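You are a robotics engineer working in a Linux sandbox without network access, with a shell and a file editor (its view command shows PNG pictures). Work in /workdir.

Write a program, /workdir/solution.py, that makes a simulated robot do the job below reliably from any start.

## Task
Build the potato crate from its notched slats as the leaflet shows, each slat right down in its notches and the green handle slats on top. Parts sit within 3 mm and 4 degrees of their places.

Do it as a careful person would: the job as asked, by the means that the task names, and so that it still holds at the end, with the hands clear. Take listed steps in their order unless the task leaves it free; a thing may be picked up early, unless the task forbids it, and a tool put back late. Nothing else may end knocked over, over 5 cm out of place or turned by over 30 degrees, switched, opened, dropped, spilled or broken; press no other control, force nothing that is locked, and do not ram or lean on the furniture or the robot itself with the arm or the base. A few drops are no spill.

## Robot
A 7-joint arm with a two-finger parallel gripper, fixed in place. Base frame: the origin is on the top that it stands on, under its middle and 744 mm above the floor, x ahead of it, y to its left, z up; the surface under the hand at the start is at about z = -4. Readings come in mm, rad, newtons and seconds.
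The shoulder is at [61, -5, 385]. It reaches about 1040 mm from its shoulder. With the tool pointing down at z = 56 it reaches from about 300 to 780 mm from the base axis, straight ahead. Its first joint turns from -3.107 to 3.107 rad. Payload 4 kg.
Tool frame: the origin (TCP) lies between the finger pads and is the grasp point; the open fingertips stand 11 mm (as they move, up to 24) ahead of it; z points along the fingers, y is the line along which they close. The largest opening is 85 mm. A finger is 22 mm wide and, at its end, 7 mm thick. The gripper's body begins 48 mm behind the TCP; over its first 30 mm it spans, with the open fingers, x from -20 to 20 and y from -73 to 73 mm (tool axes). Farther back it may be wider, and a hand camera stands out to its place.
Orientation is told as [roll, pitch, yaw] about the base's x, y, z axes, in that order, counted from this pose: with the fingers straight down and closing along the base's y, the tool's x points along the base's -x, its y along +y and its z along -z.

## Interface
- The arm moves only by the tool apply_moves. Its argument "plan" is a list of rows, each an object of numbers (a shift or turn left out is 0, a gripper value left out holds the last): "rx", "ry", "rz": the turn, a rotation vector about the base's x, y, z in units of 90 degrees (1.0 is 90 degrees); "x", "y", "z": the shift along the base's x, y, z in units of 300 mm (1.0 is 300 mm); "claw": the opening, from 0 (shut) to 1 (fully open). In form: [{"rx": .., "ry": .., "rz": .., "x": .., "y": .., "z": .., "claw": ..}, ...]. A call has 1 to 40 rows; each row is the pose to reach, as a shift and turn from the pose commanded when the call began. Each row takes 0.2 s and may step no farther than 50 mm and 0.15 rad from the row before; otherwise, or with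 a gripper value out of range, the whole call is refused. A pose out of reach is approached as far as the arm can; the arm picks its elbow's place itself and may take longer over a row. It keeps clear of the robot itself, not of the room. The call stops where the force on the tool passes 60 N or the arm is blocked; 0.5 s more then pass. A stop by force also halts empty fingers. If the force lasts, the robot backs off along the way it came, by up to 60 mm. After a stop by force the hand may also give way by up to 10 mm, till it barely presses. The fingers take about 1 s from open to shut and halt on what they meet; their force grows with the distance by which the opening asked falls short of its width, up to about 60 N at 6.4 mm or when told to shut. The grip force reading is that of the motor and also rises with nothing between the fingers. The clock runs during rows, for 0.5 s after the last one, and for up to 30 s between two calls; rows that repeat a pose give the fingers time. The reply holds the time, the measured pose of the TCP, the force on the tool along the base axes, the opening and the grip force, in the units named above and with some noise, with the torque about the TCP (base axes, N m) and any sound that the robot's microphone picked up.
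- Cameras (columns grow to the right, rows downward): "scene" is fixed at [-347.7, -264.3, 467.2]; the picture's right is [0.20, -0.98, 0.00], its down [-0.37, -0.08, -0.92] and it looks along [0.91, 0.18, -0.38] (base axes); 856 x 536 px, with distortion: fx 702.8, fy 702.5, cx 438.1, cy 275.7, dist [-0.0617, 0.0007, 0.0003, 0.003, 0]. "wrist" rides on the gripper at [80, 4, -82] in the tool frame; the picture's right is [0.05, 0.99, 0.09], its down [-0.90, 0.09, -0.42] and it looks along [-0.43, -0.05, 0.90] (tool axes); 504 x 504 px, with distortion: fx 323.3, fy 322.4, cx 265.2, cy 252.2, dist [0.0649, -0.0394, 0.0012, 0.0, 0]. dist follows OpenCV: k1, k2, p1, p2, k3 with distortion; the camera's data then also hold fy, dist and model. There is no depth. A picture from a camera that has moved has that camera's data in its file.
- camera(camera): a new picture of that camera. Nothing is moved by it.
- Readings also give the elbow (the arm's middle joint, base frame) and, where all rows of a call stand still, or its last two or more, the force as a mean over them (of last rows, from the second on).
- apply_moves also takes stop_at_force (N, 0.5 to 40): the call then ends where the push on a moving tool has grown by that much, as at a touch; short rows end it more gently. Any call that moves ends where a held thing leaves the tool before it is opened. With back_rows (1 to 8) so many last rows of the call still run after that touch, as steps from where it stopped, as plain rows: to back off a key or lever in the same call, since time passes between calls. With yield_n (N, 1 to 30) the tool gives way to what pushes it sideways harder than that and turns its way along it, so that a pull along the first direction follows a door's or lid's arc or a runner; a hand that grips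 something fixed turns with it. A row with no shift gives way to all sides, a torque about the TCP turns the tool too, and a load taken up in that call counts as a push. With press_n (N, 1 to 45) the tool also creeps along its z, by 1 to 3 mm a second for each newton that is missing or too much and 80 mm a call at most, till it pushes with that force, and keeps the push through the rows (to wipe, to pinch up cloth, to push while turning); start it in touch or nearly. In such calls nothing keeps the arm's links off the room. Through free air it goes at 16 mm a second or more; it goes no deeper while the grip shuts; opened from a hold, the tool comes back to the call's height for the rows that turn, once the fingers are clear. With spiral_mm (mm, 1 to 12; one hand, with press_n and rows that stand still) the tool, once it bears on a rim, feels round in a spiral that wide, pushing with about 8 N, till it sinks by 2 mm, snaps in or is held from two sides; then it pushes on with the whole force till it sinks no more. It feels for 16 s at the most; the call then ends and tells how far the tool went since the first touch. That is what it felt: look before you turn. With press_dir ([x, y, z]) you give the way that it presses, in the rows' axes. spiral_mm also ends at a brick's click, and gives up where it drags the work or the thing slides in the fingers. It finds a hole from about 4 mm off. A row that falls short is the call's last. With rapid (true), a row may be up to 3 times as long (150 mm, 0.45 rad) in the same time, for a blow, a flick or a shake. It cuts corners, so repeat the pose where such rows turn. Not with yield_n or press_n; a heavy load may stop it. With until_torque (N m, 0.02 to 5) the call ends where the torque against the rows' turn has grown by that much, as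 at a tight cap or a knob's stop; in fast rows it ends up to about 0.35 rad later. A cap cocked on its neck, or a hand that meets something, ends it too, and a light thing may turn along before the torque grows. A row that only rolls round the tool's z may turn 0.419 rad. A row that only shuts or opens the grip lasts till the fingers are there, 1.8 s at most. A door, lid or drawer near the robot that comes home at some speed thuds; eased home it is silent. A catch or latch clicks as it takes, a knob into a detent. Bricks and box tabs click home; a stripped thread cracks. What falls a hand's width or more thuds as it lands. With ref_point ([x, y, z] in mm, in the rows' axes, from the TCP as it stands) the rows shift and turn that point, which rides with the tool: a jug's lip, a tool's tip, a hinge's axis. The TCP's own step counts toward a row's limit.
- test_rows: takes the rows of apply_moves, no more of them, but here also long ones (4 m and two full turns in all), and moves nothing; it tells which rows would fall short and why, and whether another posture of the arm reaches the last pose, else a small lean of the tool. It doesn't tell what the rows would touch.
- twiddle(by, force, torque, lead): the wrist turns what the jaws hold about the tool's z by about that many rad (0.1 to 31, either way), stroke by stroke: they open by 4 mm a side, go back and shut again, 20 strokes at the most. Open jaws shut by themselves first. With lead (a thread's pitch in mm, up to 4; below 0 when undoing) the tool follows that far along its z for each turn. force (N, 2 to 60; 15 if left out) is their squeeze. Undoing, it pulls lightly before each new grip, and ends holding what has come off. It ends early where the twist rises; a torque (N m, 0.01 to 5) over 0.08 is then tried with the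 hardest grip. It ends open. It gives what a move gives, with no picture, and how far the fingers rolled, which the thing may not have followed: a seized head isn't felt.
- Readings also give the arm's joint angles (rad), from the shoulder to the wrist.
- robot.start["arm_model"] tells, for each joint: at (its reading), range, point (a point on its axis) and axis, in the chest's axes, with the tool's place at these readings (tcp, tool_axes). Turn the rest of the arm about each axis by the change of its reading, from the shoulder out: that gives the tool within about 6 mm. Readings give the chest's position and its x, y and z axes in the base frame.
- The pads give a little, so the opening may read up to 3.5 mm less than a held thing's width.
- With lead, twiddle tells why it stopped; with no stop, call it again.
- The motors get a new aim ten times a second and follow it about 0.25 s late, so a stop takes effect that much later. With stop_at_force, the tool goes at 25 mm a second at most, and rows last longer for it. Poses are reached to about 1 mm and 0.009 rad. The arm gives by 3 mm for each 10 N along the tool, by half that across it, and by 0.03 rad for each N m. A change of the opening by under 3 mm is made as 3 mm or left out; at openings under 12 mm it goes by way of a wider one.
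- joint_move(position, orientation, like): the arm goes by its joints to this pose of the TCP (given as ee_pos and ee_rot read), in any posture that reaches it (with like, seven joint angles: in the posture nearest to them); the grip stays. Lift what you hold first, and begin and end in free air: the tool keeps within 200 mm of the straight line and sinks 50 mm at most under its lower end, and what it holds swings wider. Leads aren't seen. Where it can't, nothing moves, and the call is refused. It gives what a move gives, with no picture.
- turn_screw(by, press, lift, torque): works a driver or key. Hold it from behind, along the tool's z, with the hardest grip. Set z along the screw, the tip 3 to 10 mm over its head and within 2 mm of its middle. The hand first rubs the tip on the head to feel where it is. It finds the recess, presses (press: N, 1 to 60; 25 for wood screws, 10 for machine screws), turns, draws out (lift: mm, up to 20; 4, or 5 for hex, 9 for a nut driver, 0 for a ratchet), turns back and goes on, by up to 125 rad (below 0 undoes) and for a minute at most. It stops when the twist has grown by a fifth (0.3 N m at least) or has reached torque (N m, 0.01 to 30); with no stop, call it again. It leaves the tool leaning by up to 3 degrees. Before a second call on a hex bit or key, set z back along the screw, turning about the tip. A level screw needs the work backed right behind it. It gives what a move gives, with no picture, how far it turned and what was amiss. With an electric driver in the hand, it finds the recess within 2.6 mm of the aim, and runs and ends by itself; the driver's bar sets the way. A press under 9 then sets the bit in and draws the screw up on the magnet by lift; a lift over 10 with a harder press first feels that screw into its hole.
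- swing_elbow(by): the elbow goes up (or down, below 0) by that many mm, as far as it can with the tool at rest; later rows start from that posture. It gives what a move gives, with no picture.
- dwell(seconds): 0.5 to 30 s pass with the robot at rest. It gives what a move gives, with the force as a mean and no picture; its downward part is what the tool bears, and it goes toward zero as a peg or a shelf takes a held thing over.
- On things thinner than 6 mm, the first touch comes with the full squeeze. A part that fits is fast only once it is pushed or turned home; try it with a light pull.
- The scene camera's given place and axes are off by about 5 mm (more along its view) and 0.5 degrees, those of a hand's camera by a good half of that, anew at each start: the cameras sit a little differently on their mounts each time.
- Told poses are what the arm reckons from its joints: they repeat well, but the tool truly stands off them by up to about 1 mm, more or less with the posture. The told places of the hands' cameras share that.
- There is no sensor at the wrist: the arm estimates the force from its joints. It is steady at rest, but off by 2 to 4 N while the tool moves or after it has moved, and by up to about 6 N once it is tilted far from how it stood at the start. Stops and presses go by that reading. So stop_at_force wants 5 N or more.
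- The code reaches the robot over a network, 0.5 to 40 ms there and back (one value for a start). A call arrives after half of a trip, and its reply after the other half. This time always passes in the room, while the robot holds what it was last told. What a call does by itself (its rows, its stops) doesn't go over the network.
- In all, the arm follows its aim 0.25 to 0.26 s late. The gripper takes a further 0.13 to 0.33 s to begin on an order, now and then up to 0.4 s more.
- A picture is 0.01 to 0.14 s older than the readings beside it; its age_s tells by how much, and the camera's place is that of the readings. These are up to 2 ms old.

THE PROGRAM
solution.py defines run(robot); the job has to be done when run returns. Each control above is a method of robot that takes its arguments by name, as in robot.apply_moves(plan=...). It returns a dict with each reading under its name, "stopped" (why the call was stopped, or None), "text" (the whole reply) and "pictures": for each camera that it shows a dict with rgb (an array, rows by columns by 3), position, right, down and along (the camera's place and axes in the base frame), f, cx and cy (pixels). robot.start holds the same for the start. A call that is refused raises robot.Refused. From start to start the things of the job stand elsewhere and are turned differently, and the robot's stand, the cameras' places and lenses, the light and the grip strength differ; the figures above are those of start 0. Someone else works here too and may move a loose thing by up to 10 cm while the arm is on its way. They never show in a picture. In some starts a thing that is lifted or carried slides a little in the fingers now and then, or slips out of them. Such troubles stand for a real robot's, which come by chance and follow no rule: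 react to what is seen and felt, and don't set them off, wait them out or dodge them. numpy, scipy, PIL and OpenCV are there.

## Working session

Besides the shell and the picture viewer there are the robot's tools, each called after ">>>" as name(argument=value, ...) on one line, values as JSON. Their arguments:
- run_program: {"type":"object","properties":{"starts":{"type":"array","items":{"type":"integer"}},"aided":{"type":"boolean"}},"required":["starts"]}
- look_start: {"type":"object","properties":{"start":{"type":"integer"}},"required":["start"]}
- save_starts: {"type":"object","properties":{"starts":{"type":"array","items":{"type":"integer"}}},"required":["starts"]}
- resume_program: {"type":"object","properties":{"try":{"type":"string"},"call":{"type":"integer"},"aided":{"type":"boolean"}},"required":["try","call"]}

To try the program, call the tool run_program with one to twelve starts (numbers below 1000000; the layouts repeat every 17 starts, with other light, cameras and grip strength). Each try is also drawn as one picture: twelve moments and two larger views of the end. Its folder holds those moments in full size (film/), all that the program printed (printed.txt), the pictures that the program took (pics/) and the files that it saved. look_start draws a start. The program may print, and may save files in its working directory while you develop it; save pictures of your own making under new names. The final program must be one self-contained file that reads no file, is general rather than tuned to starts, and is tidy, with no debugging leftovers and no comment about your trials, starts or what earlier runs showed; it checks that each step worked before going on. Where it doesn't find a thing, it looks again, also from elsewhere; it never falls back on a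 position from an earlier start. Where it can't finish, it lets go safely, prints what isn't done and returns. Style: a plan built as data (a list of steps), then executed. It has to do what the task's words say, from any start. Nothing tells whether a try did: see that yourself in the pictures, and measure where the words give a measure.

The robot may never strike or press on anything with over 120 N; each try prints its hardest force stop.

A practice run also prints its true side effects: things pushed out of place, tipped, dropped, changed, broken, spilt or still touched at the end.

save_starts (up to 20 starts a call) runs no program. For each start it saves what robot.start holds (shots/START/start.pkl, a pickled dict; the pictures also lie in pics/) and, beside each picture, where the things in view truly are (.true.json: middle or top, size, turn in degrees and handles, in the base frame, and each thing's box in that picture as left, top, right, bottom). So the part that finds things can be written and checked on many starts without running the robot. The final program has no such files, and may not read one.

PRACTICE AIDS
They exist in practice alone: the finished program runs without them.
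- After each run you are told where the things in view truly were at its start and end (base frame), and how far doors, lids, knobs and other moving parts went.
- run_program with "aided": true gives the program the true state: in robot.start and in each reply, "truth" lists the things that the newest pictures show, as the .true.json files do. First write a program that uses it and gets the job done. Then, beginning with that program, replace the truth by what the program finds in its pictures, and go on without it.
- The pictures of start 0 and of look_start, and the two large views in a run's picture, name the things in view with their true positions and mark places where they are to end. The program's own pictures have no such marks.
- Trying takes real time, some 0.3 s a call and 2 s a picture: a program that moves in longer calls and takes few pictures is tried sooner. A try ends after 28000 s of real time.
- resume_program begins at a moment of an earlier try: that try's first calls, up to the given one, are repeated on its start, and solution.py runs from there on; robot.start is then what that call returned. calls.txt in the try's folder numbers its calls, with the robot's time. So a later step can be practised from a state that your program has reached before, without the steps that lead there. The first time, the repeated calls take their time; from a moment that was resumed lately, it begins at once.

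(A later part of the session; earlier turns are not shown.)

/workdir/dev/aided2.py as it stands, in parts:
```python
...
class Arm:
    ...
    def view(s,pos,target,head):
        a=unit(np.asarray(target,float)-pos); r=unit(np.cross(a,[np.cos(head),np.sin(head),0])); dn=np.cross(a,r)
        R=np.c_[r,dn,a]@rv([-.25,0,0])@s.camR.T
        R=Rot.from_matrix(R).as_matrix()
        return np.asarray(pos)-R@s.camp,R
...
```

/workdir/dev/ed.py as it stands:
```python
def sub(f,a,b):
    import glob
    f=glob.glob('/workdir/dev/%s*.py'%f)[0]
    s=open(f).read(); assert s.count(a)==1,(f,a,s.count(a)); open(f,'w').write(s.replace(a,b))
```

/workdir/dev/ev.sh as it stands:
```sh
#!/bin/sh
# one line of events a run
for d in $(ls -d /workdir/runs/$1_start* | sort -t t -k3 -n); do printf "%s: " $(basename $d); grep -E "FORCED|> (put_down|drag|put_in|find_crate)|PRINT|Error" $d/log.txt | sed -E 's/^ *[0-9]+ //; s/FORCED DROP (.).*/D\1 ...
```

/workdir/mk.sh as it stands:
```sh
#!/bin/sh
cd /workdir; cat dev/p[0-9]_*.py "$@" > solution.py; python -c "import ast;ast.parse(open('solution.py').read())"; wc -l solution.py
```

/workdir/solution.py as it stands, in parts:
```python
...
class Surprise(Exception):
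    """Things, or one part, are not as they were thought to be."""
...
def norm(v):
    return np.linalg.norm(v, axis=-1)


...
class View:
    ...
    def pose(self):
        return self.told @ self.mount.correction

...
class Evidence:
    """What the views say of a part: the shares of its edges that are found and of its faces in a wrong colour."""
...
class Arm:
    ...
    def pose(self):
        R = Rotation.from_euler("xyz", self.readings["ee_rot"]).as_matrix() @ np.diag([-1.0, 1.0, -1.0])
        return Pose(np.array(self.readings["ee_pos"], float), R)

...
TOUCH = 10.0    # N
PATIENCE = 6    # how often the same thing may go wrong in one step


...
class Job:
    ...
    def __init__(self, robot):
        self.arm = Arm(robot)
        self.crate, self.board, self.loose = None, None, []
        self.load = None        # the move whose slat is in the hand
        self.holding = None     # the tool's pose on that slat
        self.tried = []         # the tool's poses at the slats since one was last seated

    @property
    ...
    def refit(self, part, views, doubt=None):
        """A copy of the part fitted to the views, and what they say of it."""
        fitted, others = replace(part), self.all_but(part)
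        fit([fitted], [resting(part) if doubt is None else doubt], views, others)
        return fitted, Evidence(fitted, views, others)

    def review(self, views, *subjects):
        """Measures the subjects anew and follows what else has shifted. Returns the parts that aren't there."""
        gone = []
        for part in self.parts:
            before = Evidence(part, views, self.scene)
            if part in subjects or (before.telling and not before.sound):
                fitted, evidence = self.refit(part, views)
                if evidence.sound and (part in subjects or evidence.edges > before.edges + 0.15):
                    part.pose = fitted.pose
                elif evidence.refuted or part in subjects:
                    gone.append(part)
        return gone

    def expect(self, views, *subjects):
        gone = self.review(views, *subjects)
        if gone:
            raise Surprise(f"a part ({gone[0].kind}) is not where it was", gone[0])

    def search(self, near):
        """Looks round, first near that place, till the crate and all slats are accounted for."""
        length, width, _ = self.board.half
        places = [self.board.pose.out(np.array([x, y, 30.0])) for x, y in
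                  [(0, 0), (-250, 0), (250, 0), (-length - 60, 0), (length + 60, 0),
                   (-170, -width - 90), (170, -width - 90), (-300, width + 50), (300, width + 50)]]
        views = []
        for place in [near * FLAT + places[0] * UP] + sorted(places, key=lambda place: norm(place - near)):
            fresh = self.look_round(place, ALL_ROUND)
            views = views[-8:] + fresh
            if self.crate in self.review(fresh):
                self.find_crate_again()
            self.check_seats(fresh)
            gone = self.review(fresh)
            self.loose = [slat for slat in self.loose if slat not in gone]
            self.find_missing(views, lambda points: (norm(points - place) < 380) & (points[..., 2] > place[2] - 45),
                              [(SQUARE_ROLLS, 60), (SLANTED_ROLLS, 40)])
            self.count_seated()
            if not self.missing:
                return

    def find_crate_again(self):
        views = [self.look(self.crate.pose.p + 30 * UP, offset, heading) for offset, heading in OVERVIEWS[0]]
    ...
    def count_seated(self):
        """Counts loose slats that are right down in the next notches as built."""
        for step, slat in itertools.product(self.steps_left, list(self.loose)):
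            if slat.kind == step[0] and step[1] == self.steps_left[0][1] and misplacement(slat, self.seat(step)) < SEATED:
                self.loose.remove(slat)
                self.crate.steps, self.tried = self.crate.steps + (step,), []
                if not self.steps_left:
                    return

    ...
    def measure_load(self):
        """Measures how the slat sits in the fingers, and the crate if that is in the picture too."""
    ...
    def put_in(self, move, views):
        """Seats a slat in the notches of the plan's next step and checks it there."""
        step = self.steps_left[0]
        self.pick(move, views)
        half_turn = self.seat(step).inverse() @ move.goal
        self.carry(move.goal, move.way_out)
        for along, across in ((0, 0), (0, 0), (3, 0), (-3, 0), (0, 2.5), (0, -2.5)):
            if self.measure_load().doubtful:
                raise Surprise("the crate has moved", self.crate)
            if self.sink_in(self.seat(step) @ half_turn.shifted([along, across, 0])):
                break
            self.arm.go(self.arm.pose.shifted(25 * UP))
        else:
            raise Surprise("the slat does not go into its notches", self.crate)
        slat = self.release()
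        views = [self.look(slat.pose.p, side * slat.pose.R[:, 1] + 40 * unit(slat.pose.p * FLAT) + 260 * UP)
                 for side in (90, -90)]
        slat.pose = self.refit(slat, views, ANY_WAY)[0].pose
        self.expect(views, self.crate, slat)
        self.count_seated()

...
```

View /workdir/runs/024_start68/film.png

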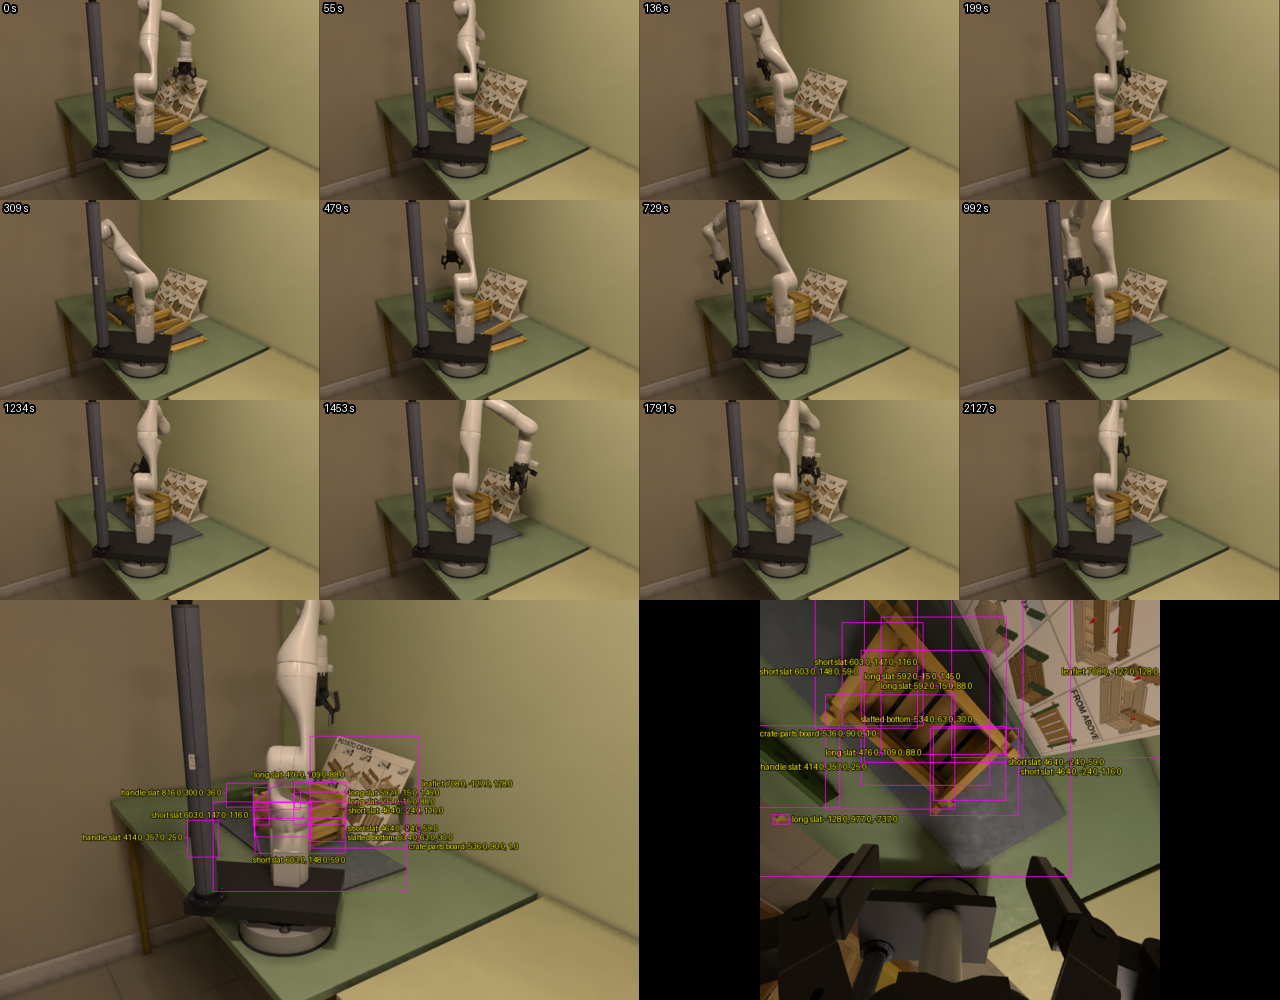

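```bash
cd /workdir && cat dev/tr.py; grep -n "FAKE long 71" runs/024_start68/log.txt; n=$(grep -n "FAKE long 71" runs/024_start68/log.txt | cut -d: -f1); sed -n "$((n-45)),$((n+25))p" runs/024_start68/log.txt | cut -c1-210
```

```text
import pickle,sys,numpy as np
# tr.py run first last: true changes of things between pictures
st,log=pickle.load(open('/workdir/runs/'+sys.argv[1]+'/log.pkl','rb')); seen=[]
for k in range(int(sys.argv[3])+1):
    for t in log[k][1]['truth'] or []:
        c=np.array(t['centre'])
        if not any(n==t['name'] and np.abs(c-o).max()<4 for n,o in seen):
            seen.append((t['name'],c))
            if k>=int(sys.argv[2]): print('v%d'%k,t['name'],t['centre'],t['yaw'],t['tilt'])
798:   55 PRINT Looking again: FAKE long 71.
   52     #396 picture v115
   52     #397 apply 10 [451.3, 258.2, 206.9] F [ 1. -0.  0.] gap 84.7 q [ 0.5  0.8 -0.1  1.4  0.   1.3 -0.1] t 650.6  
   52     #398 picture v116
   52     #399 apply 10 [427.2, 142.8, 184.7] F [1. 2. 0.] gap 84.7 q [-0.2  0.7 -0.3  1.9 -0.4  0.8  0.5] t 653.1  
   52     #400 picture v117
   52 > review [v115, v116, v117] long[424.2 244.    2.9] yaw41.7 up[-0.  1.  0.]
   52   refit long [ 0.1 -0.5  0. ] (long[424.2 243.5   2.9] yaw41.6 up[-0.  1.  0.], <n324 e0.80 x0.67 c0.00>)
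   52 < review []
   52 < examine [v115, v116, v117]
   54 > pick Move(slat=long[424.2 243.5   2.9] yaw41.6 up[-0.  1.  0.], grip=faces0 lean-0.13 pitch-0.50 tcp[20.  0. 26.] open62 cost4.3, way_out=[array([ 0.,  0., 20.])], goal=P[496.9 334.3 130.9]) [v115, v116
   54     #401 apply 1 [427.2, 142.6, 184.4] F [ 1. -0. -0.] gap 61.9 q [-0.2  0.7 -0.3  1.9 -0.4  0.8  0.5] t 656.6  
   54     #402 apply 12 [413.2, 246.7, 77.3] F [1. 1. 0.] gap 61.9 q [ 0.4  0.9 -0.4  2.4 -0.5 -0.7  0.7] t 659.5  
   54     #403 picture v118
   54   refit long [ 0.1 -0.   0.1] (long[424.3 243.5   2.9] yaw41.6 up[0. 1. 0.], <n387 e0.82 x0.68 c0.00>)
   54     #404 apply 7 [437.5, 258.8, 28.8] F [2. 0. 0.] gap 61.9 q [ 0.4  1.1 -0.3  2.3 -0.4 -0.8  0.7] t 662.5  
   54     #405 apply 1 [437.6, 258.7, 28.7] F [1. 1. 0.] gap 46.0 q [ 0.4  1.1 -0.3  2.3 -0.4 -0.8  0.7] t 664.4  
   54 > put_down P[496.9 334.3 130.9] [array([ 0.,  0., 20.])]
   54     #406 apply 22 [479.8, 353.6, 197.2] F [-0. -2. -2.] gap 46.0 q [1.  0.8 0.3 1.4 0.  1.  1.5] t 669.3  
   54     #407 apply 8 [478.9, 354.3, 156.3] F [-1. -2. -3.] gap 46.0 q [1.5 1.3 0.7 1.2 0.4 1.2 1. ] t 671.5  
   54 > measure_load
   54     #408 picture v119
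   54 < measure_load (array([19.87, 27.7 , -2.23]), array([-4.8, -0.2, -1. ]), 'nominal', array([20.  , 26.38, -0.  ]), <n250 e0.65 x0.63 c0.00>, crate[533.2  61.7   7.4] yaw-129.0 up[-0. -0.  1.])
   54     #409 apply 2 [476.3, 353.4, 139.6] F [-1. -2. -4.] gap 46.0 q [1.5 1.3 0.7 1.3 0.4 1.1 1. ] t 672.5  
   54     #410 apply 22 [477.5, 353.7, 110.9] F [ 1. -2. -1.] gap 46.0 q [1.5 1.4 0.7 1.3 0.4 1.1 0.9] t 676.1 stopped in row 16: the force on the tool changed by as much as was asked; the commanded pose now li
   54     #411 apply 1 [476.5, 353.3, 112.7] F [ 0. -2. -3.] gap 46.0 q [1.5 1.3 0.6 1.3 0.4 1.1 0.9] t 676.8  
   54 > release
   54     #412 apply 1 [476.5, 353.2, 113.4] F [ 3. -2. -2.] gap 57.4 q [1.5 1.3 0.6 1.3 0.4 1.1 0.9] t 677.9  
   54     #413 apply 4 [440.9, 387.4, 139.3] F [-0. -1. -2.] gap 57.4 q [1.6 1.3 0.6 1.2 0.4 1.2 0.9] t 679.2  
   54 < release long[496.7 334.1 132.5] yaw-176.7 up[-1.  0. -0.]
   54     #414 picture v120
   54   refit long [-1.8  0.9  0. ] (long[495.1 335.2 130.9] yaw175.0 up[-1.    0.01 -0.01], <n38 e0.88 x0.00 c0.00>)
   55 > examine long[496.9 334.3 130.9] yaw118.2 up[-1.  0.  0.]
   55     #415 apply 22 [414.7, 383.3, 278.7] F [-1.  1. -1.] gap 56.6 q [ 1.4  0.7  0.6  1.4 -0.   1.2  0.3] t 685.0  
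   55     #416 apply 5 [405.7, 382.3, 311.5] F [ 1.  0. -2.] gap 56.6 q [ 1.5  0.8  0.8  1.4 -0.   1.3 -0.1] t 686.6  
   55     #417 apply 1 [405.8, 382.3, 311.5] F [ 1.  0. -2.] gap 85.1 q [ 1.5  0.8  0.8  1.4 -0.   1.3 -0.1] t 687.7  
   55     #418 picture v121
   55     #419 swing 0 [405.8, 382.5, 311.8] F [ 2. -1. -2.] gap 84.7 q [ 1.3  0.7  0.4  1.3  0.2  1.3 -0.3] t 689.3  
   55     #420 apply 8 [500.4, 347.7, 327.1] F [ 1.  1. -0.] gap 84.7 q [ 0.8  0.9  0.3  0.8 -0.2  1.7  0. ] t 691.5  
   55     #421 picture v122
   55     #422 apply 10 [507.3, 231.5, 311.3] F [ 0.  0. -0.] gap 84.7 q [ 0.2  0.6  0.1  1.5 -0.6  1.3  0.4] t 694.0  
   55     #423 picture v123
   55 > review [v121, v122, v123] long[496.9 334.3 130.9] yaw118.2 up[-1.  0.  0.]
   55   refit long [-3.   1.5  0.2] (long[493.9 335.8 131.1] yaw87.7 up[-1.  0.  0.], <n245 e0.82 x0.77 c0.00>)
   55 < review []
   55 < examine [v121, v122, v123]
   55 PRINT Looking again: FAKE long 71.
   55 > pick Move(slat=long[564.5 334.8 131.1] yaw85.2 up[-1.  0.  0.], grip=faces1 lean0.00 pitch0.75 tcp[42.  0. 13.] open30 cost5.2, way_out=[array([ 0.,  0., 20.])], goal=P[363.  214.1  18.3]) []
   55     #424 apply 1 [507.3, 231.7, 311.1] F [ 0.  0. -0.] gap 30.4 q [ 0.2  0.6  0.1  1.5 -0.6  1.3  0.4] t 696.0  
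   55     #425 apply 12 [521.8, 303.5, 211.7] F [-0.  1. -0.] gap 30.4 q [-0.1  0.9 -1.   2.2 -0.6 -0.8  1. ] t 699.4  
   55     #426 picture v124
   55   refit long [ 4.7 -0.2  0. ] (long[569.3 334.7 131.2] yaw-49.2 up[-1.   -0.01  0.  ], <n41 e0.20 x0.07 c0.88>)
   55 PRINT Looking again: the slat has moved.
   55 > free_hand
   55     #427 apply 4 [489.3, 276.9, 248.0] F [1. 1. 0.] gap 30.4 q [-0.2  0.8 -1.   2.3 -0.7 -0.7  1. ] t 700.9  thud, thud
   55     #428 apply 4 [489.2, 277.7, 399.8] F [ 1.  2. -1.] gap 30.4 q [ 0.6  0.1  0.   2.1 -0.9  0.1  0.9] t 703.8  
   55     #429 apply 7 [489.3, 276.8, 400.1] F [0. 1. 0.] gap 30.4 q [ 0.8  0.5  0.5  1.2 -0.2  1.4  0.2] t 706.3  
   55     #430 joint 0 [479.9, -0.4, 399.8] F [-1.  0. -1.] gap 30.4 q [-0.   0.3  0.   1.6 -0.   1.3  0. ] t 709.1  
   55 > search [564.55 334.84 131.13]
   55     #431 apply 17 [568.9, 338.1, 306.1] F [-1.  1. -1.] gap 30.4 q [ 0.5  0.9 -0.1  0.8  0.1  1.6 -0.1] t 713.0  
   55     #432 apply 1 [568.4, 336.8, 306.7] F [ 1.  1. -1.] gap 85.1 q [ 0.5  0.9 -0.1  0.8  0.1  1.6 -0.1] t 714.6  
   55     #433 picture v125
   55     #434 apply 7 [464.9, 366.2, 294.0] F [1. 1. 0.] gap 85.1 q [ 0.9  0.6 -0.1  1.5  0.4  1.1 -0.4] t 716.5  
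   55     #435 picture v126
   55     #436 apply 6 [484.5, 285.6, 310.1] F [ 0.  2. -2.] gap 85.1 q [ 0.5  0.4 -0.2  1.7  0.1  0.8 -0.2] t 718.3  
   55     #437 picture v127
   55     #438 apply 7 [543.9, 232.8, 294.8] F [1. 1. 2.] gap 85.1 q [ 0.1  0.6 -0.3  1.5 -0.2  1.   0.1] t 720.3  
   55     #439 picture v128
   55 > review [v125, v126, v127, v128]
   55   refit handle [-2.5  0.6  0.2] (handle[414.2 357.   24.7] yaw-136.6 up[-0. -0.  1.], <n332 e0.76 x0.67 c0.00>)
   55 < review []
   55 > review [v125, v126, v127, v128]
```

```bash
cd /workdir && n=$(grep -n "FAKE crate 73" runs/024_start38/log.txt | cut -d: -f1); sed -n "$((n-3)),$((n+45))p" runs/024_start38/log.txt | cut -c1-250
```

```text
   52 < review []
   52 < examine [v113]
   53 > put_in Move(slat=short[599.5 245.6  26.9] yaw141.7 up[-0. -0.  1.], grip=faces1 lean-0.28 pitch0.00 tcp[ 0.  0. 28.] open31 cost4.8, way_out=[array([ 0.,  0., 20.])], goal=P[579.4 218.5 111.8]) [v113]
   53 PRINT Looking again: FAKE crate 73.
   53 > pick Move(slat=short[599.5 245.6  26.9] yaw141.7 up[-0. -0.  1.], grip=faces1 lean-0.28 pitch0.00 tcp[ 0.  0. 28.] open31 cost4.8, way_out=[array([ 0.,  0., 20.])], goal=P[546.7 149.2 111.8]) []
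   53     #395 apply 1 [551.5, 293.9, 245.1] F [-2.  1. -1.] gap 31.7 q [ 0.8  0.7  0.3  1.4 -0.   1.  -1.2] t 648.9  
   53     #396 apply 9 [613.7, 262.6, 107.7] F [-1.  2. -0.] gap 31.7 q [ 0.6  1.2  0.2  0.7 -0.1  1.4 -1.1] t 651.2  
   53     #397 picture v114
   53   refit short [ 0.3  0.  -0.2] (short[599.8 245.6  26.7] yaw141.7 up[-0. -0.  1.], <n87 e0.89 x0.87 c0.00>)
   53     #398 apply 7 [603.6, 251.2, 53.1] F [-2. -0.  0.] gap 31.7 q [ 0.6  1.3  0.2  0.8 -0.1  1.3 -1.1] t 654.2  
   53     #399 apply 1 [604.2, 251.7, 53.7] F [-0.  2.  0.] gap 14.4 q [ 0.6  1.3  0.2  0.8 -0.1  1.3 -1.1] t 655.8  
   53     #400 apply 12 [545.8, 148.2, 186.2] F [-2. -1.  0.] gap 14.4 q [ 0.4  0.7  0.2  1.6 -0.2  0.9 -1. ] t 658.7  
   53 > measure_load
   53     #401 picture v115
   53 < measure_load (array([ 0.51,  0.4 , 26.81]), array([-0.1, -0.2, -0.1]), 'nominal', array([ 0.  ,  0.  , 28.43]), <n186 e0.21 x0.19 c0.01>, crate[466.6  76.3   4.5] yaw-137.7 up[-0. -0.  1.])
   53 PRINT Looking again: the crate has moved.
   53 > free_hand
   53     #402 apply 5 [545.5, 149.0, 346.3] F [-3.  2. -1.] gap 14.0 q [ 0.4  0.5  0.2  1.4 -0.1  1.3 -1. ] t 660.4  
   53     #403 apply 2 [546.0, 147.9, 399.6] F [-2. -0. -2.] gap 14.0 q [ 0.4  0.5  0.2  1.2 -0.1  1.4 -1. ] t 661.3  
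   53     #404 joint 0 [479.7, -0.3, 400.0] F [-3.  0. -3.] gap 14.0 q [0.  0.3 0.  1.6 0.  1.3 0. ] t 665.0  
   54 > put_down P[354.9 424.8  15. ]
   54     #405 apply 22 [360.5, 405.0, 332.2] F [-2.  1. -1.] gap 14.0 q [ 0.7  0.6 -0.3  1.4  0.2  1.2 -0.2] t 670.9  
   54     #406 apply 7 [355.1, 424.8, 87.6] F [-1.  1.  0.] gap 14.0 q [ 0.8  0.9 -0.2  1.6  0.3  0.7 -0.3] t 672.8  
   54 > measure_load
   54     #407 picture v116
   54 < measure_load (array([ 0.56,  0.16, 26.81]), array([-0. , -0.4, -0. ]), 'nominal', array([ 0.  ,  0.  , 28.43]), <n0 e0.00 x0.00 c0.00>, crate[466.6  76.3   4.5] yaw-137.7 up[-0. -0.  1.])
   54     #408 apply 1 [354.0, 424.3, 70.0] F [-2.  1. -2.] gap 14.0 q [ 0.8  0.9 -0.2  1.6  0.3  0.6 -0.3] t 673.6  
   54     #409 apply 22 [355.4, 425.6, 42.0] F [-1.  0.  1.] gap 14.0 q [ 0.8  1.  -0.2  1.6  0.3  0.6 -0.3] t 677.1 stopped in row 15: the force on the tool changed by as much as was asked; the commanded pose now lies on the row's line, as far along
   54     #410 apply 1 [354.8, 424.1, 44.0] F [-1.  2. -1.] gap 14.0 q [ 0.8  1.  -0.2  1.6  0.3  0.6 -0.3] t 677.8  
   54 > release
   54     #411 apply 1 [354.9, 424.2, 44.5] F [-2.  0. -0.] gap 24.8 q [ 0.8  1.  -0.2  1.6  0.3  0.6 -0.3] t 679.1  
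   54     #412 apply 4 [355.6, 423.8, 99.0] F [-1.  1.  0.] gap 24.8 q [ 0.8  0.9 -0.2  1.6  0.3  0.7 -0.3] t 680.5  
   54 < release short[355.  424.6  17.2] yaw-127.4 up[0. 0. 1.]
   54     #413 picture v117
   54   refit short [-0.   0.   0.1] (short[354.9 424.9  15.1] yaw-127.6 up[0. 0. 1.], <n60 e0.89 x0.91 c0.00>)
   54     #414 apply 4 [355.4, 423.7, 154.6] F [-2.  1. -0.] gap 24.8 q [ 0.8  0.8 -0.3  1.6  0.3  0.8 -0.3] t 681.9  
   54     #415 apply 5 [355.6, 424.3, 314.7] F [-2. -0.  0.] gap 24.8 q [ 0.8  0.6 -0.3  1.4  0.2  1.2 -0.2] t 683.5  
   54     #416 apply 3 [355.1, 422.8, 400.3] F [-2.  1. -1.] gap 24.8 q [ 0.8  0.5 -0.3  1.2  0.2  1.4 -0.2] t 684.8  
   54     #417 joint 0 [479.6, -0.2, 400.6] F [-1.  1.  2.] gap 24.8 q [-0.   0.3  0.   1.5 -0.   1.3  0. ] t 687.5  
   54 > search [466.64  76.26   4.48]
   54     #418 apply 8 [467.8, 83.7, 305.4] F [-2.  0. -1.] gap 24.8 q [ 0.1  0.4 -0.1  1.7 -0.   1.1 -0. ] t 689.6  
   54     #419 apply 1 [467.8, 83.4, 305.6] F [-2.  0. -1.] gap 85.3 q [ 0.1  0.4 -0.1  1.7 -0.   1.1 -0. ] t 691.3  
   54     #420 picture v118
   54     #421 apply 8 [381.4, 141.9, 293.8] F [-2.  1. -1.] gap 85.3 q [ 0.6  0.2 -0.1  2.1  0.4  0.9 -0.5] t 693.5  
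   54     #422 picture v119
   54     #423 apply 7 [369.1, 66.4, 309.9] F [-4.  1. -1.] gap 85.3 q [ 0.2 -0.   0.   2.3 -0.   0.6  0. ] t 695.5  
   54     #424 picture v120
   54     #425 apply 7 [408.7, -1.2, 298.0] F [-2.  2. -0.] gap 85.3 q [-0.1  0.2  0.3  2.1 -0.6  0.9  0.6] t 697.5  
   54     #426 picture v121
```

```bash
cd /workdir && python dev/tr.py 024_start38 20 150 | grep -i bottom; python dev/tr.py 024_start36 15 140 | grep -i bottom; grep -E "FAKE crate|find_crate_again|< measure_load" runs/024_start38/log.txt | sed -E 's/.*(<n[0-9]+ .*)/\1/' | cut -c1-150; echo;  grep -E "FAKE crate|find_crate_again|< measure_load|FORCED" runs/024_start36/log.txt | sed -E 's/.*(<n[0-9]+ .*)/\1/' | cut -c1-150
```

```text
v115 slatted bottom [460.0, 73.0, 27.0] -140.0 0
v77 slatted bottom [498.0, 40.0, 31.0] -36.0 0
<n67 e0.67 x0.37 c0.00>, crate[512.4 131.3   4.2] yaw-127.5 up[ 0. -0.  1.])
<n88 e0.69 x0.39 c0.00>, crate[513.3 131.3   4.3] yaw-127.6 up[ 0. -0.  1.])
<n0 e0.00 x0.00 c0.00>, crate[512.9 131.5   4.3] yaw-127.7 up[ 0. -0.  1.])
<n98 e0.69 x0.59 c0.00>, crate[513.  131.2   4.2] yaw-127.6 up[-0. -0.  1.])
<n151 e0.71 x0.59 c0.00>, crate[512.7 131.7   4.1] yaw-127.6 up[-0. -0.  1.])
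<n99 e0.71 x0.42 c0.00>, crate[513.3 132.1   4.3] yaw-127.6 up[-0. -0.  1.])
   53 PRINT Looking again: FAKE crate 73.
<n186 e0.21 x0.19 c0.01>, crate[466.6  76.3   4.5] yaw-137.7 up[-0. -0.  1.])
<n0 e0.00 x0.00 c0.00>, crate[466.6  76.3   4.5] yaw-137.7 up[-0. -0.  1.])
   54 > find_crate_again
<n158 e0.59 x0.53 c0.00>, crate[460.3  73.5   4.8] yaw-140.5 up[-0. -0.  1.])
<n122 e0.57 x0.32 c0.00>, crate[460.8  73.4   5. ] yaw-140.6 up[-0. -0.  1.])
<n148 e0.77 x0.54 c0.00>, crate[460.1  74.1   4.8] yaw-140.5 up[-0. -0.  1.])
<n184 e0.66 x0.64 c0.00>, crate[460.5  74.6   4.5] yaw-140.4 up[-0. -0.  1.])
<n128 e0.68 x0.68 c0.00>, crate[460.8  74.3   4.6] yaw-140.4 up[-0. -0.  1.])
<n226 e0.79 x0.71 c0.00>, crate[460.5  74.9   4.4] yaw-140.5 up[-0. -0.  1.])
<n207 e0.70 x0.54 c0.00>, crate[460.6  74.6   4.4] yaw-140.6 up[-0.  0.  1.])
<n294 e0.72 x0.64 c0.01>, crate[460.6  74.5   4.8] yaw-140.4 up[-0.  0.  1.])

   17 FORCED DROP handle 0 13
   19 FORCED DROP handle 6 13
<n91 e0.70 x0.51 c0.00>, crate[513.4  23.4   9.9] yaw-32.1 up[-0. -0.  1.])
<n74 e0.71 x0.43 c0.00>, crate[513.3  23.8  10. ] yaw-32.1 up[-0. -0.  1.])
   22 PRINT Looking again: FAKE crate 61.
   22 FORCED DROP long 0 17
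   22 > find_crate_again
   28 FORCED DROP long 13 17
   30 FORCED DROP long 11 15
<n33 e0.83 x0.89 c0.00>, crate[512.2  21.9  10.1] yaw-32.7 up[-0. -0.  1.])
   36 FORCED DROP long 6 17
   37 PRINT Looking again: FAKE crate 69.
<n114 e0.12 x0.13 c0.07>, crate[462.6  69.9  10.1] yaw-26.3 up[-0. -0.  1.])
<n56 e0.03 x0.03 c0.13>, crate[462.6  69.9  10.1] yaw-26.3 up[-0. -0.  1.])
   38 > find_crate_again
   43 FORCED DROP long 11 17
<n0 e0.00 x0.00 c0.00>, crate[497.8  39.4  10.1] yaw-35.6 up[-0. -0.  1.])
<n113 e0.76 x0.68 c0.00>, crate[497.7  39.8  10. ] yaw-35.6 up[-0. -0.  1.])
<n152 e0.78 x0.74 c0.00>, crate[497.7  39.3  10. ] yaw-35.4 up[-0. -0.  1.])
<n167 e0.65 x0.50 c0.00>, crate[498.1  38.8   9.9] yaw-35.3 up[-0. -0.  1.])
<n137 e0.70 x0.46 c0.00>, crate[498.6  38.6  10. ] yaw-35.3 up[-0. -0.  1.])
<n198 e0.85 x0.82 c0.00>, crate[498.9  38.9  10.1] yaw-35.3 up[-0. -0.  1.])
<n229 e0.76 x0.77 c0.00>, crate[498.7  39.   10.2] yaw-35.2 up[-0. -0.  1.])
<n299 e0.76 x0.63 c0.00>, crate[498.6  38.7  10. ] yaw-35.2 up[-0. -0.  1.])
<n251 e0.82 x0.66 c0.00>, crate[499.   38.5  10.1] yaw-35.2 up[-0. -0.  1.])
```

```bash
cd /workdir && n=$(grep -n "a part (long) is not" runs/024_start85/log.txt | head -1 | cut -d: -f1); sed -n "$((n-25)),$((n+75))p" runs/024_start85/log.txt | grep -v "apply\|joint\|swing" | cut -c1-330
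```

```text
   43     #341 picture v103
   43     #343 picture v104
   43   refit short [ 0.6 -0.7 -0.2] (short[466.7 -22.6 116.2] yaw141.1 up[-0. -0.  1.], <n175 e0.84 x0.84 c0.00>)
   43 > review [v103, v104] crate[535.3  63.9   6.8] yaw-128.8 up[-0.  0.  1.] short[466.7 -22.6 116.2] yaw141.1 up[-0. -0.  1.]
   43   refit crate [ 0.4 -0.4 -0. ] (crate[535.7  63.5   6.8] yaw-128.9 up[-0.  0.  1.], <n555 e0.75 x0.66 c0.00>)
   43   refit long [-0.8 -0.4 -0.2] (long[ 211.3 -190.9    1.5] yaw129.3 up[ 0.  1. -0.], <n127 e0.62 x0.34 c0.00>)
   43   refit short [-0. -0. -0.] (short[466.7 -22.6 116.2] yaw141.1 up[-0. -0.  1.], <n175 e0.84 x0.84 c0.00>)
   43 < review []
   43   MISPLACED 0.5
   43 > count_seated
   43 < count_seated 5
   44 > examine short[531.3 364.8  94.6] yaw-139.5 up[1. 0. 0.]
   44     #345 picture v105
   44     #347 picture v106
   44     #349 picture v107
   44 > review [v105, v106, v107] short[531.3 364.8  94.6] yaw-139.5 up[1. 0. 0.]
   44   refit long [ 0.5 -0.  -0. ] (long[ 324.9 -135.2   29.2] yaw145.7 up[-0.    0.01  1.  ], <n77 e0.47 x0.13 c0.00>)
   44   refit short [ 0.5 -0.3  0.3] (short[531.8 364.5  94.9] yaw-136.3 up[ 1. -0.  0.], <n226 e0.83 x0.86 c0.00>)
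   44 < review [long[ 324.4 -135.2   29.3] yaw146.0 up[-0.    0.01  1.  ]]
   44 PRINT Looking again: a part (long) is not where it was.
   44 > free_hand
   44 > search [ 324.44 -135.21   29.28]
   44     #355 picture v108
   44     #357 picture v109
   44     #359 picture v110
   44     #361 picture v111
   44 > review [v108, v109, v110, v111]
   44 < review []
   44 > review [v108, v109, v110, v111]
   44 < review []
   44   MISPLACED 283.4
   44 > count_seated
   44 < count_seated 5
   44 < search ([], 5, [crate[535.7  63.5   6.8] yaw-128.9 up[-0.  0.  1.], long[ 212.1 -190.5    1.7] yaw129.3 up[ 0.  1. -0.], handle[816.4 300.4  36.3] yaw131.9 up[-0.01 -0.    1.  ], handle[417.6 356.6  24.4] yaw42.0 up[ 0. -0.  1.], short[531.8 364.5  94.9] yaw-136.3 up[ 1. -0.  0.], long[ 324.4 -134.6   29. ] yaw146.0 up[-
   45 > examine short[531.8 364.5  94.9] yaw-136.3 up[ 1. -0.  0.]
   45     #364 picture v112
   45     #366 picture v113
   45     #368 picture v114
   45 > review [v112, v113, v114] short[531.8 364.5  94.9] yaw-136.3 up[ 1. -0.  0.]
   45   refit short [ 0.  -0.  -0.1] (short[531.8 364.5  94.8] yaw-150.1 up[1. 0. 0.], <n226 e0.82 x0.83 c0.00>)
   45   refit long [ 0.6 -0.8 -0. ] (long[ 325.  -135.5   29. ] yaw145.6 up[-0.  0.  1.], <n75 e0.42 x0.15 c0.00>)
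   45 < review [long[ 324.4 -134.6   29. ] yaw146.0 up[-0. -0.  1.]]
   45 PRINT Looking again: a part (long) is not where it was.
   45 > free_hand
   45 > search [ 324.4  -134.65   29.04]
   45     #374 picture v115
   45     #376 picture v116
   45     #378 picture v117
   45     #380 picture v118
   45 > review [v115, v116, v117, v118]
   45 < review []
   45 > review [v115, v116, v117, v118]
   45 < review []
   46   MISPLACED 283.4
   46 > count_seated
   46 < count_seated 5
   46 < search ([], 5, [crate[535.7  63.5   6.8] yaw-128.9 up[-0.  0.  1.], long[ 212.1 -190.5    1.7] yaw129.3 up[ 0.  1. -0.], handle[816.4 300.4  36.3] yaw131.9 up[-0.01 -0.    1.  ], handle[417.6 356.6  24.4] yaw42.0 up[ 0. -0.  1.], short[531.8 364.5  94.8] yaw-150.1 up[1. 0. 0.], long[ 324.5 -134.8   29. ] yaw146.0 up[-0. 
   46 > examine short[531.8 364.5  94.8] yaw-150.1 up[1. 0. 0.]
   46     #383 picture v119
   46     #385 picture v120
   46     #387 picture v121
   46 > review [v119, v120, v121] short[531.8 364.5  94.8] yaw-150.1 up[1. 0. 0.]
   46   refit short [-0.1  0.1  0. ] (short[531.7 364.7  94.8] yaw-151.2 up[1. 0. 0.], <n227 e0.81 x0.83 c0.00>)
   46   refit long [-0.2 -0.8 -0. ] (long[ 324.3 -135.6   29. ] yaw145.8 up[-0.  0.  1.], <n75 e0.46 x0.17 c0.00>)
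   46 < review [long[ 324.5 -134.8   29. ] yaw146.0 up[-0.  0.  1.]]
   46 PRINT Looking again: a part (long) is not where it was.
   46 > free_hand
```

```bash
cd /workdir && cat dev/show.py && python dev/show.py 024_start85:105 024_start85:106 024_start85:107
```

```text
exec(open('/workdir/dev/h.py').read())
ims=[]
for a in sys.argv[1:]:
    d,ks=a.split(':'); V=loadrun(d,[int(k) for k in ks.split(',')])
    for k,v in V.items():
        im=cv2.resize(draw(v,v.parts+v.held,1.3),(620,620)); cv2.putText(im,f'{d} v{k}',(5,610),0,.6,(0,255,255),2); ims.append(im)
grid(ims,min(3,len(ims)))
```

View /tmp/m.png

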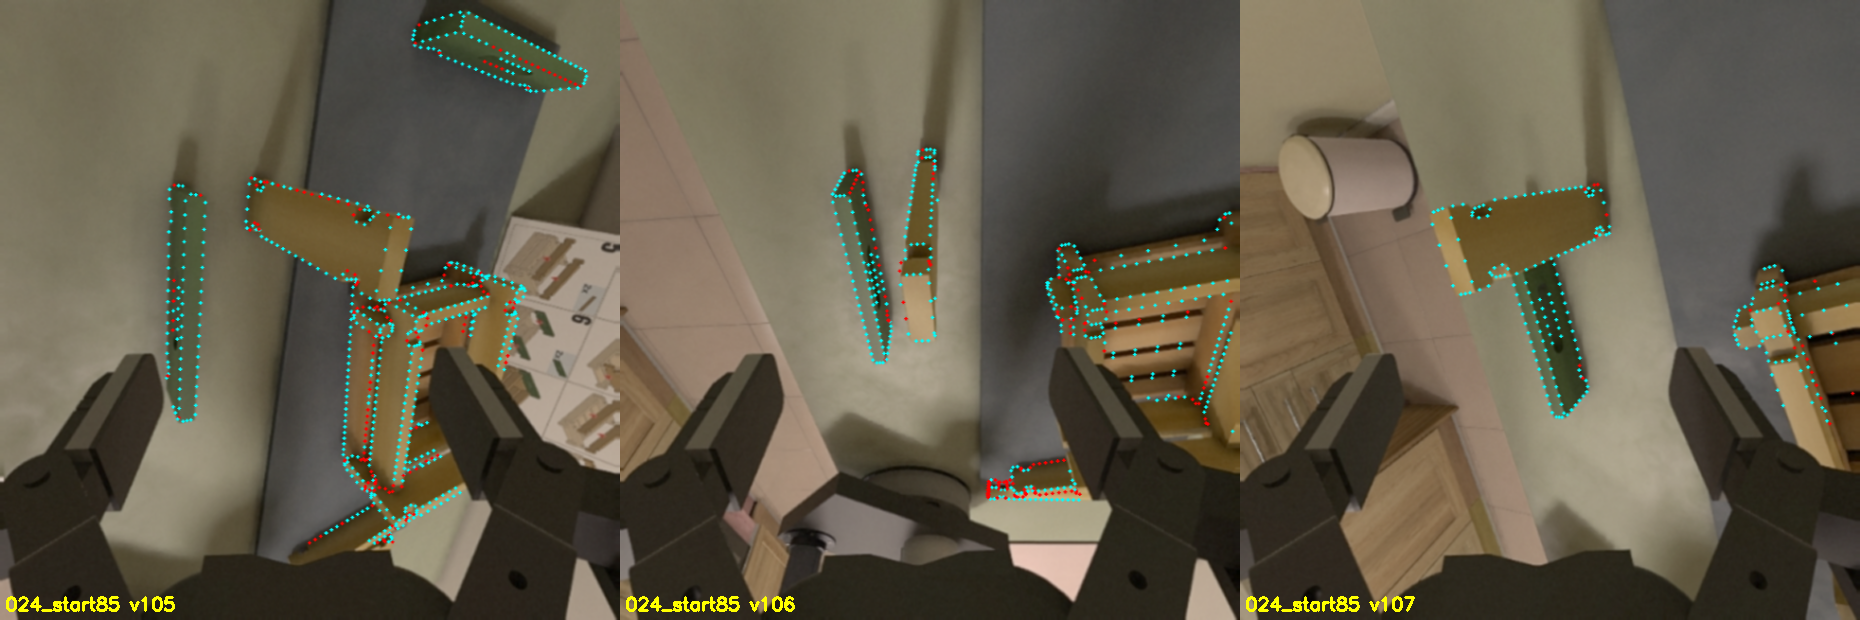

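```bash
cd /workdir && cat > /tmp/e.py <<'EOF'
exec(open('/workdir/dev/ed.py').read())
sub('p6', '''PATIENCE = 6    # how often the same thing may go wrong in one step
''', '''SIGHT = 500.0   # from farther off, a picture doesn't tell that a part is gone
PATIENCE = 6    # how often the same thing may go wrong in one step
''')
sub('p6', '''        self.tried = []         # the tool's poses at the slats since one was last seated
''', '''        self.tried = []         # the tool's poses at the slats during this step
        self.vouched = set()    # the parts that were missed during this step, and then found unmoved
''')
sub('p6', '''            before = Evidence(part, views, self.scene)
            if part in subjects or (before.telling and not before.sound):
                fitted, evidence = self.refit(part, views)
''', '''            near = [view for view in views if part in subjects or norm(view.pose.p - part.pose.p) < SIGHT]
            before = Evidence(part, near, self.scene)
            if part in subjects or (before.telling and not before.sound):
                fitted, evidence = self.refit(part, near)
''')
sub('p6', '''        gone = self.review(views, *subjects)
        if gone:
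            raise Surprise(f"a part ({gone[0].kind}) is not where it was", gone[0])
''', '''        for part in self.review(views, *subjects):
            if part not in self.vouched:
                raise Surprise(f"a part ({part.kind}) is not where it was", part)
''')
sub('p6', '''            self.count_seated()
            if not self.missing:
                return
''', '''            self.count_seated()
            if not self.missing:
                break
        self.vouched |= {part for part in self.parts if norm(part.pose.p - near) < 3}
''')
sub('p6', '''                self.crate.steps, self.tried = self.crate.steps + (step,), []
''', '''                self.crate.steps += (step,)
                self.tried, self.vouched = [], set()
''')
sub('p6', '''        self.loose.remove(slat)
        self.load, self.holding = move, grip.holding
''', '''        self.loose.remove(slat)
        self.vouched.discard(slat)
        self.load, self.holding = move, grip.holding
''')
sub('p6', '''            if self.measure_load().doubtful:
''', '''            if self.measure_load().doubtful and self.crate not in self.vouched:
''')
EOF
python /tmp/e.py && ./mk.sh && awk 'length>120{print FILENAME": "FNR": "length}' dev/p[0-9]_*.py; python -m pyflakes solution.py 2>&1 | head; dev/ev.sh 024 | grep -o "held up" | wc -l; grep -B6 "held up" runs/024_start37/log.txt | cut -c1-330;  grep -B6 "held up" runs/024_start36/log.txt | cut -c1-330
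```

```text
1677 solution.py
dev/p3_find.py: 134: 121
dev/p5_plan.py: 83: 123
dev/p5_plan.py: 142: 123
dev/p6_job.py: 203: 121
dev/p6_job.py: 220: 122
python3.13: No module named pyflakes
2
   34     #262 apply 1 [473.1, 311.0, 228.4] F [-0.  2. -1.] gap 27.9 q [ 0.6  0.5 -0.   2.  -0.3  0.2  0.4] t 441.4  
   34     #263 apply 1 [473.3, 310.9, 228.4] F [-0.  2. -1.] gap 13.7 q [ 0.6  0.5 -0.   2.  -0.3  0.2  0.4] t 443.0  
   34     #264 apply 4 [472.8, 310.2, 388.2] F [ 1.  2. -2.] gap 13.7 q [ 0.8  0.2  0.2  1.8 -0.2  0.7  0.3] t 444.3  
   34     #265 apply 4 [474.5, 311.0, 400.4] F [ 0.  1. -2.] gap 13.7 q [ 0.8  0.5  0.2  1.2 -0.1  1.4  0.2] t 445.6  
   34     #266 joint 0 [480.2, -0.6, 399.9] F [0. 1. 0.] gap 13.7 q [ 0.   0.3  0.   1.5 -0.   1.3  0. ] t 448.4  
   34     #267 apply 19 [398.4, 246.5, 75.4] F [-0. -1.  7.] gap 13.7 q [ 0.6  1.3 -0.2  1.   0.2  1.6 -0. ] t 452.7  
   34 PRINT Looking again: the hand was held up on its way.
   50     #422 apply 8 [519.4, -381.8, 226.9] F [ 2. -2.  0.] gap 30.0 q [-1.2  1.6 -0.9  0.2 -0.3  2.1 -1.2] t 694.6  
   50     #423 apply 5 [512.4, -369.3, 387.4] F [ 3. -1. -1.] gap 30.0 q [-1.2  1.4 -0.9  0.4 -0.4  2.  -1.4] t 696.1  
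   50     #424 apply 11 [519.8, -382.6, 399.0] F [ 0. -2.  1.] gap 30.0 q [-0.9  0.8 -0.5  0.8  0.3  1.6 -1.5] t 698.8  
   50     #425 joint 0 [480.4, 0.5, 400.0] F [-0. -2.  1.] gap 30.0 q [-0.   0.3 -0.   1.5  0.   1.3 -0. ] t 703.8  
   50     #426 apply 22 [531.3, -405.2, 278.8] F [ 1. -2.  1.] gap 30.0 q [-0.6  0.9  0.4  0.9 -0.5  1.4 -1.1] t 708.8  
   50     #427 apply 14 [518.8, -382.8, 228.5] F [ 3. -2.  0.] gap 30.0 q [-1.2  1.6 -0.8  0.2 -0.3  2.1 -1.2] t 713.1  
   50 PRINT Looking again: the hand was held up on its way.
```

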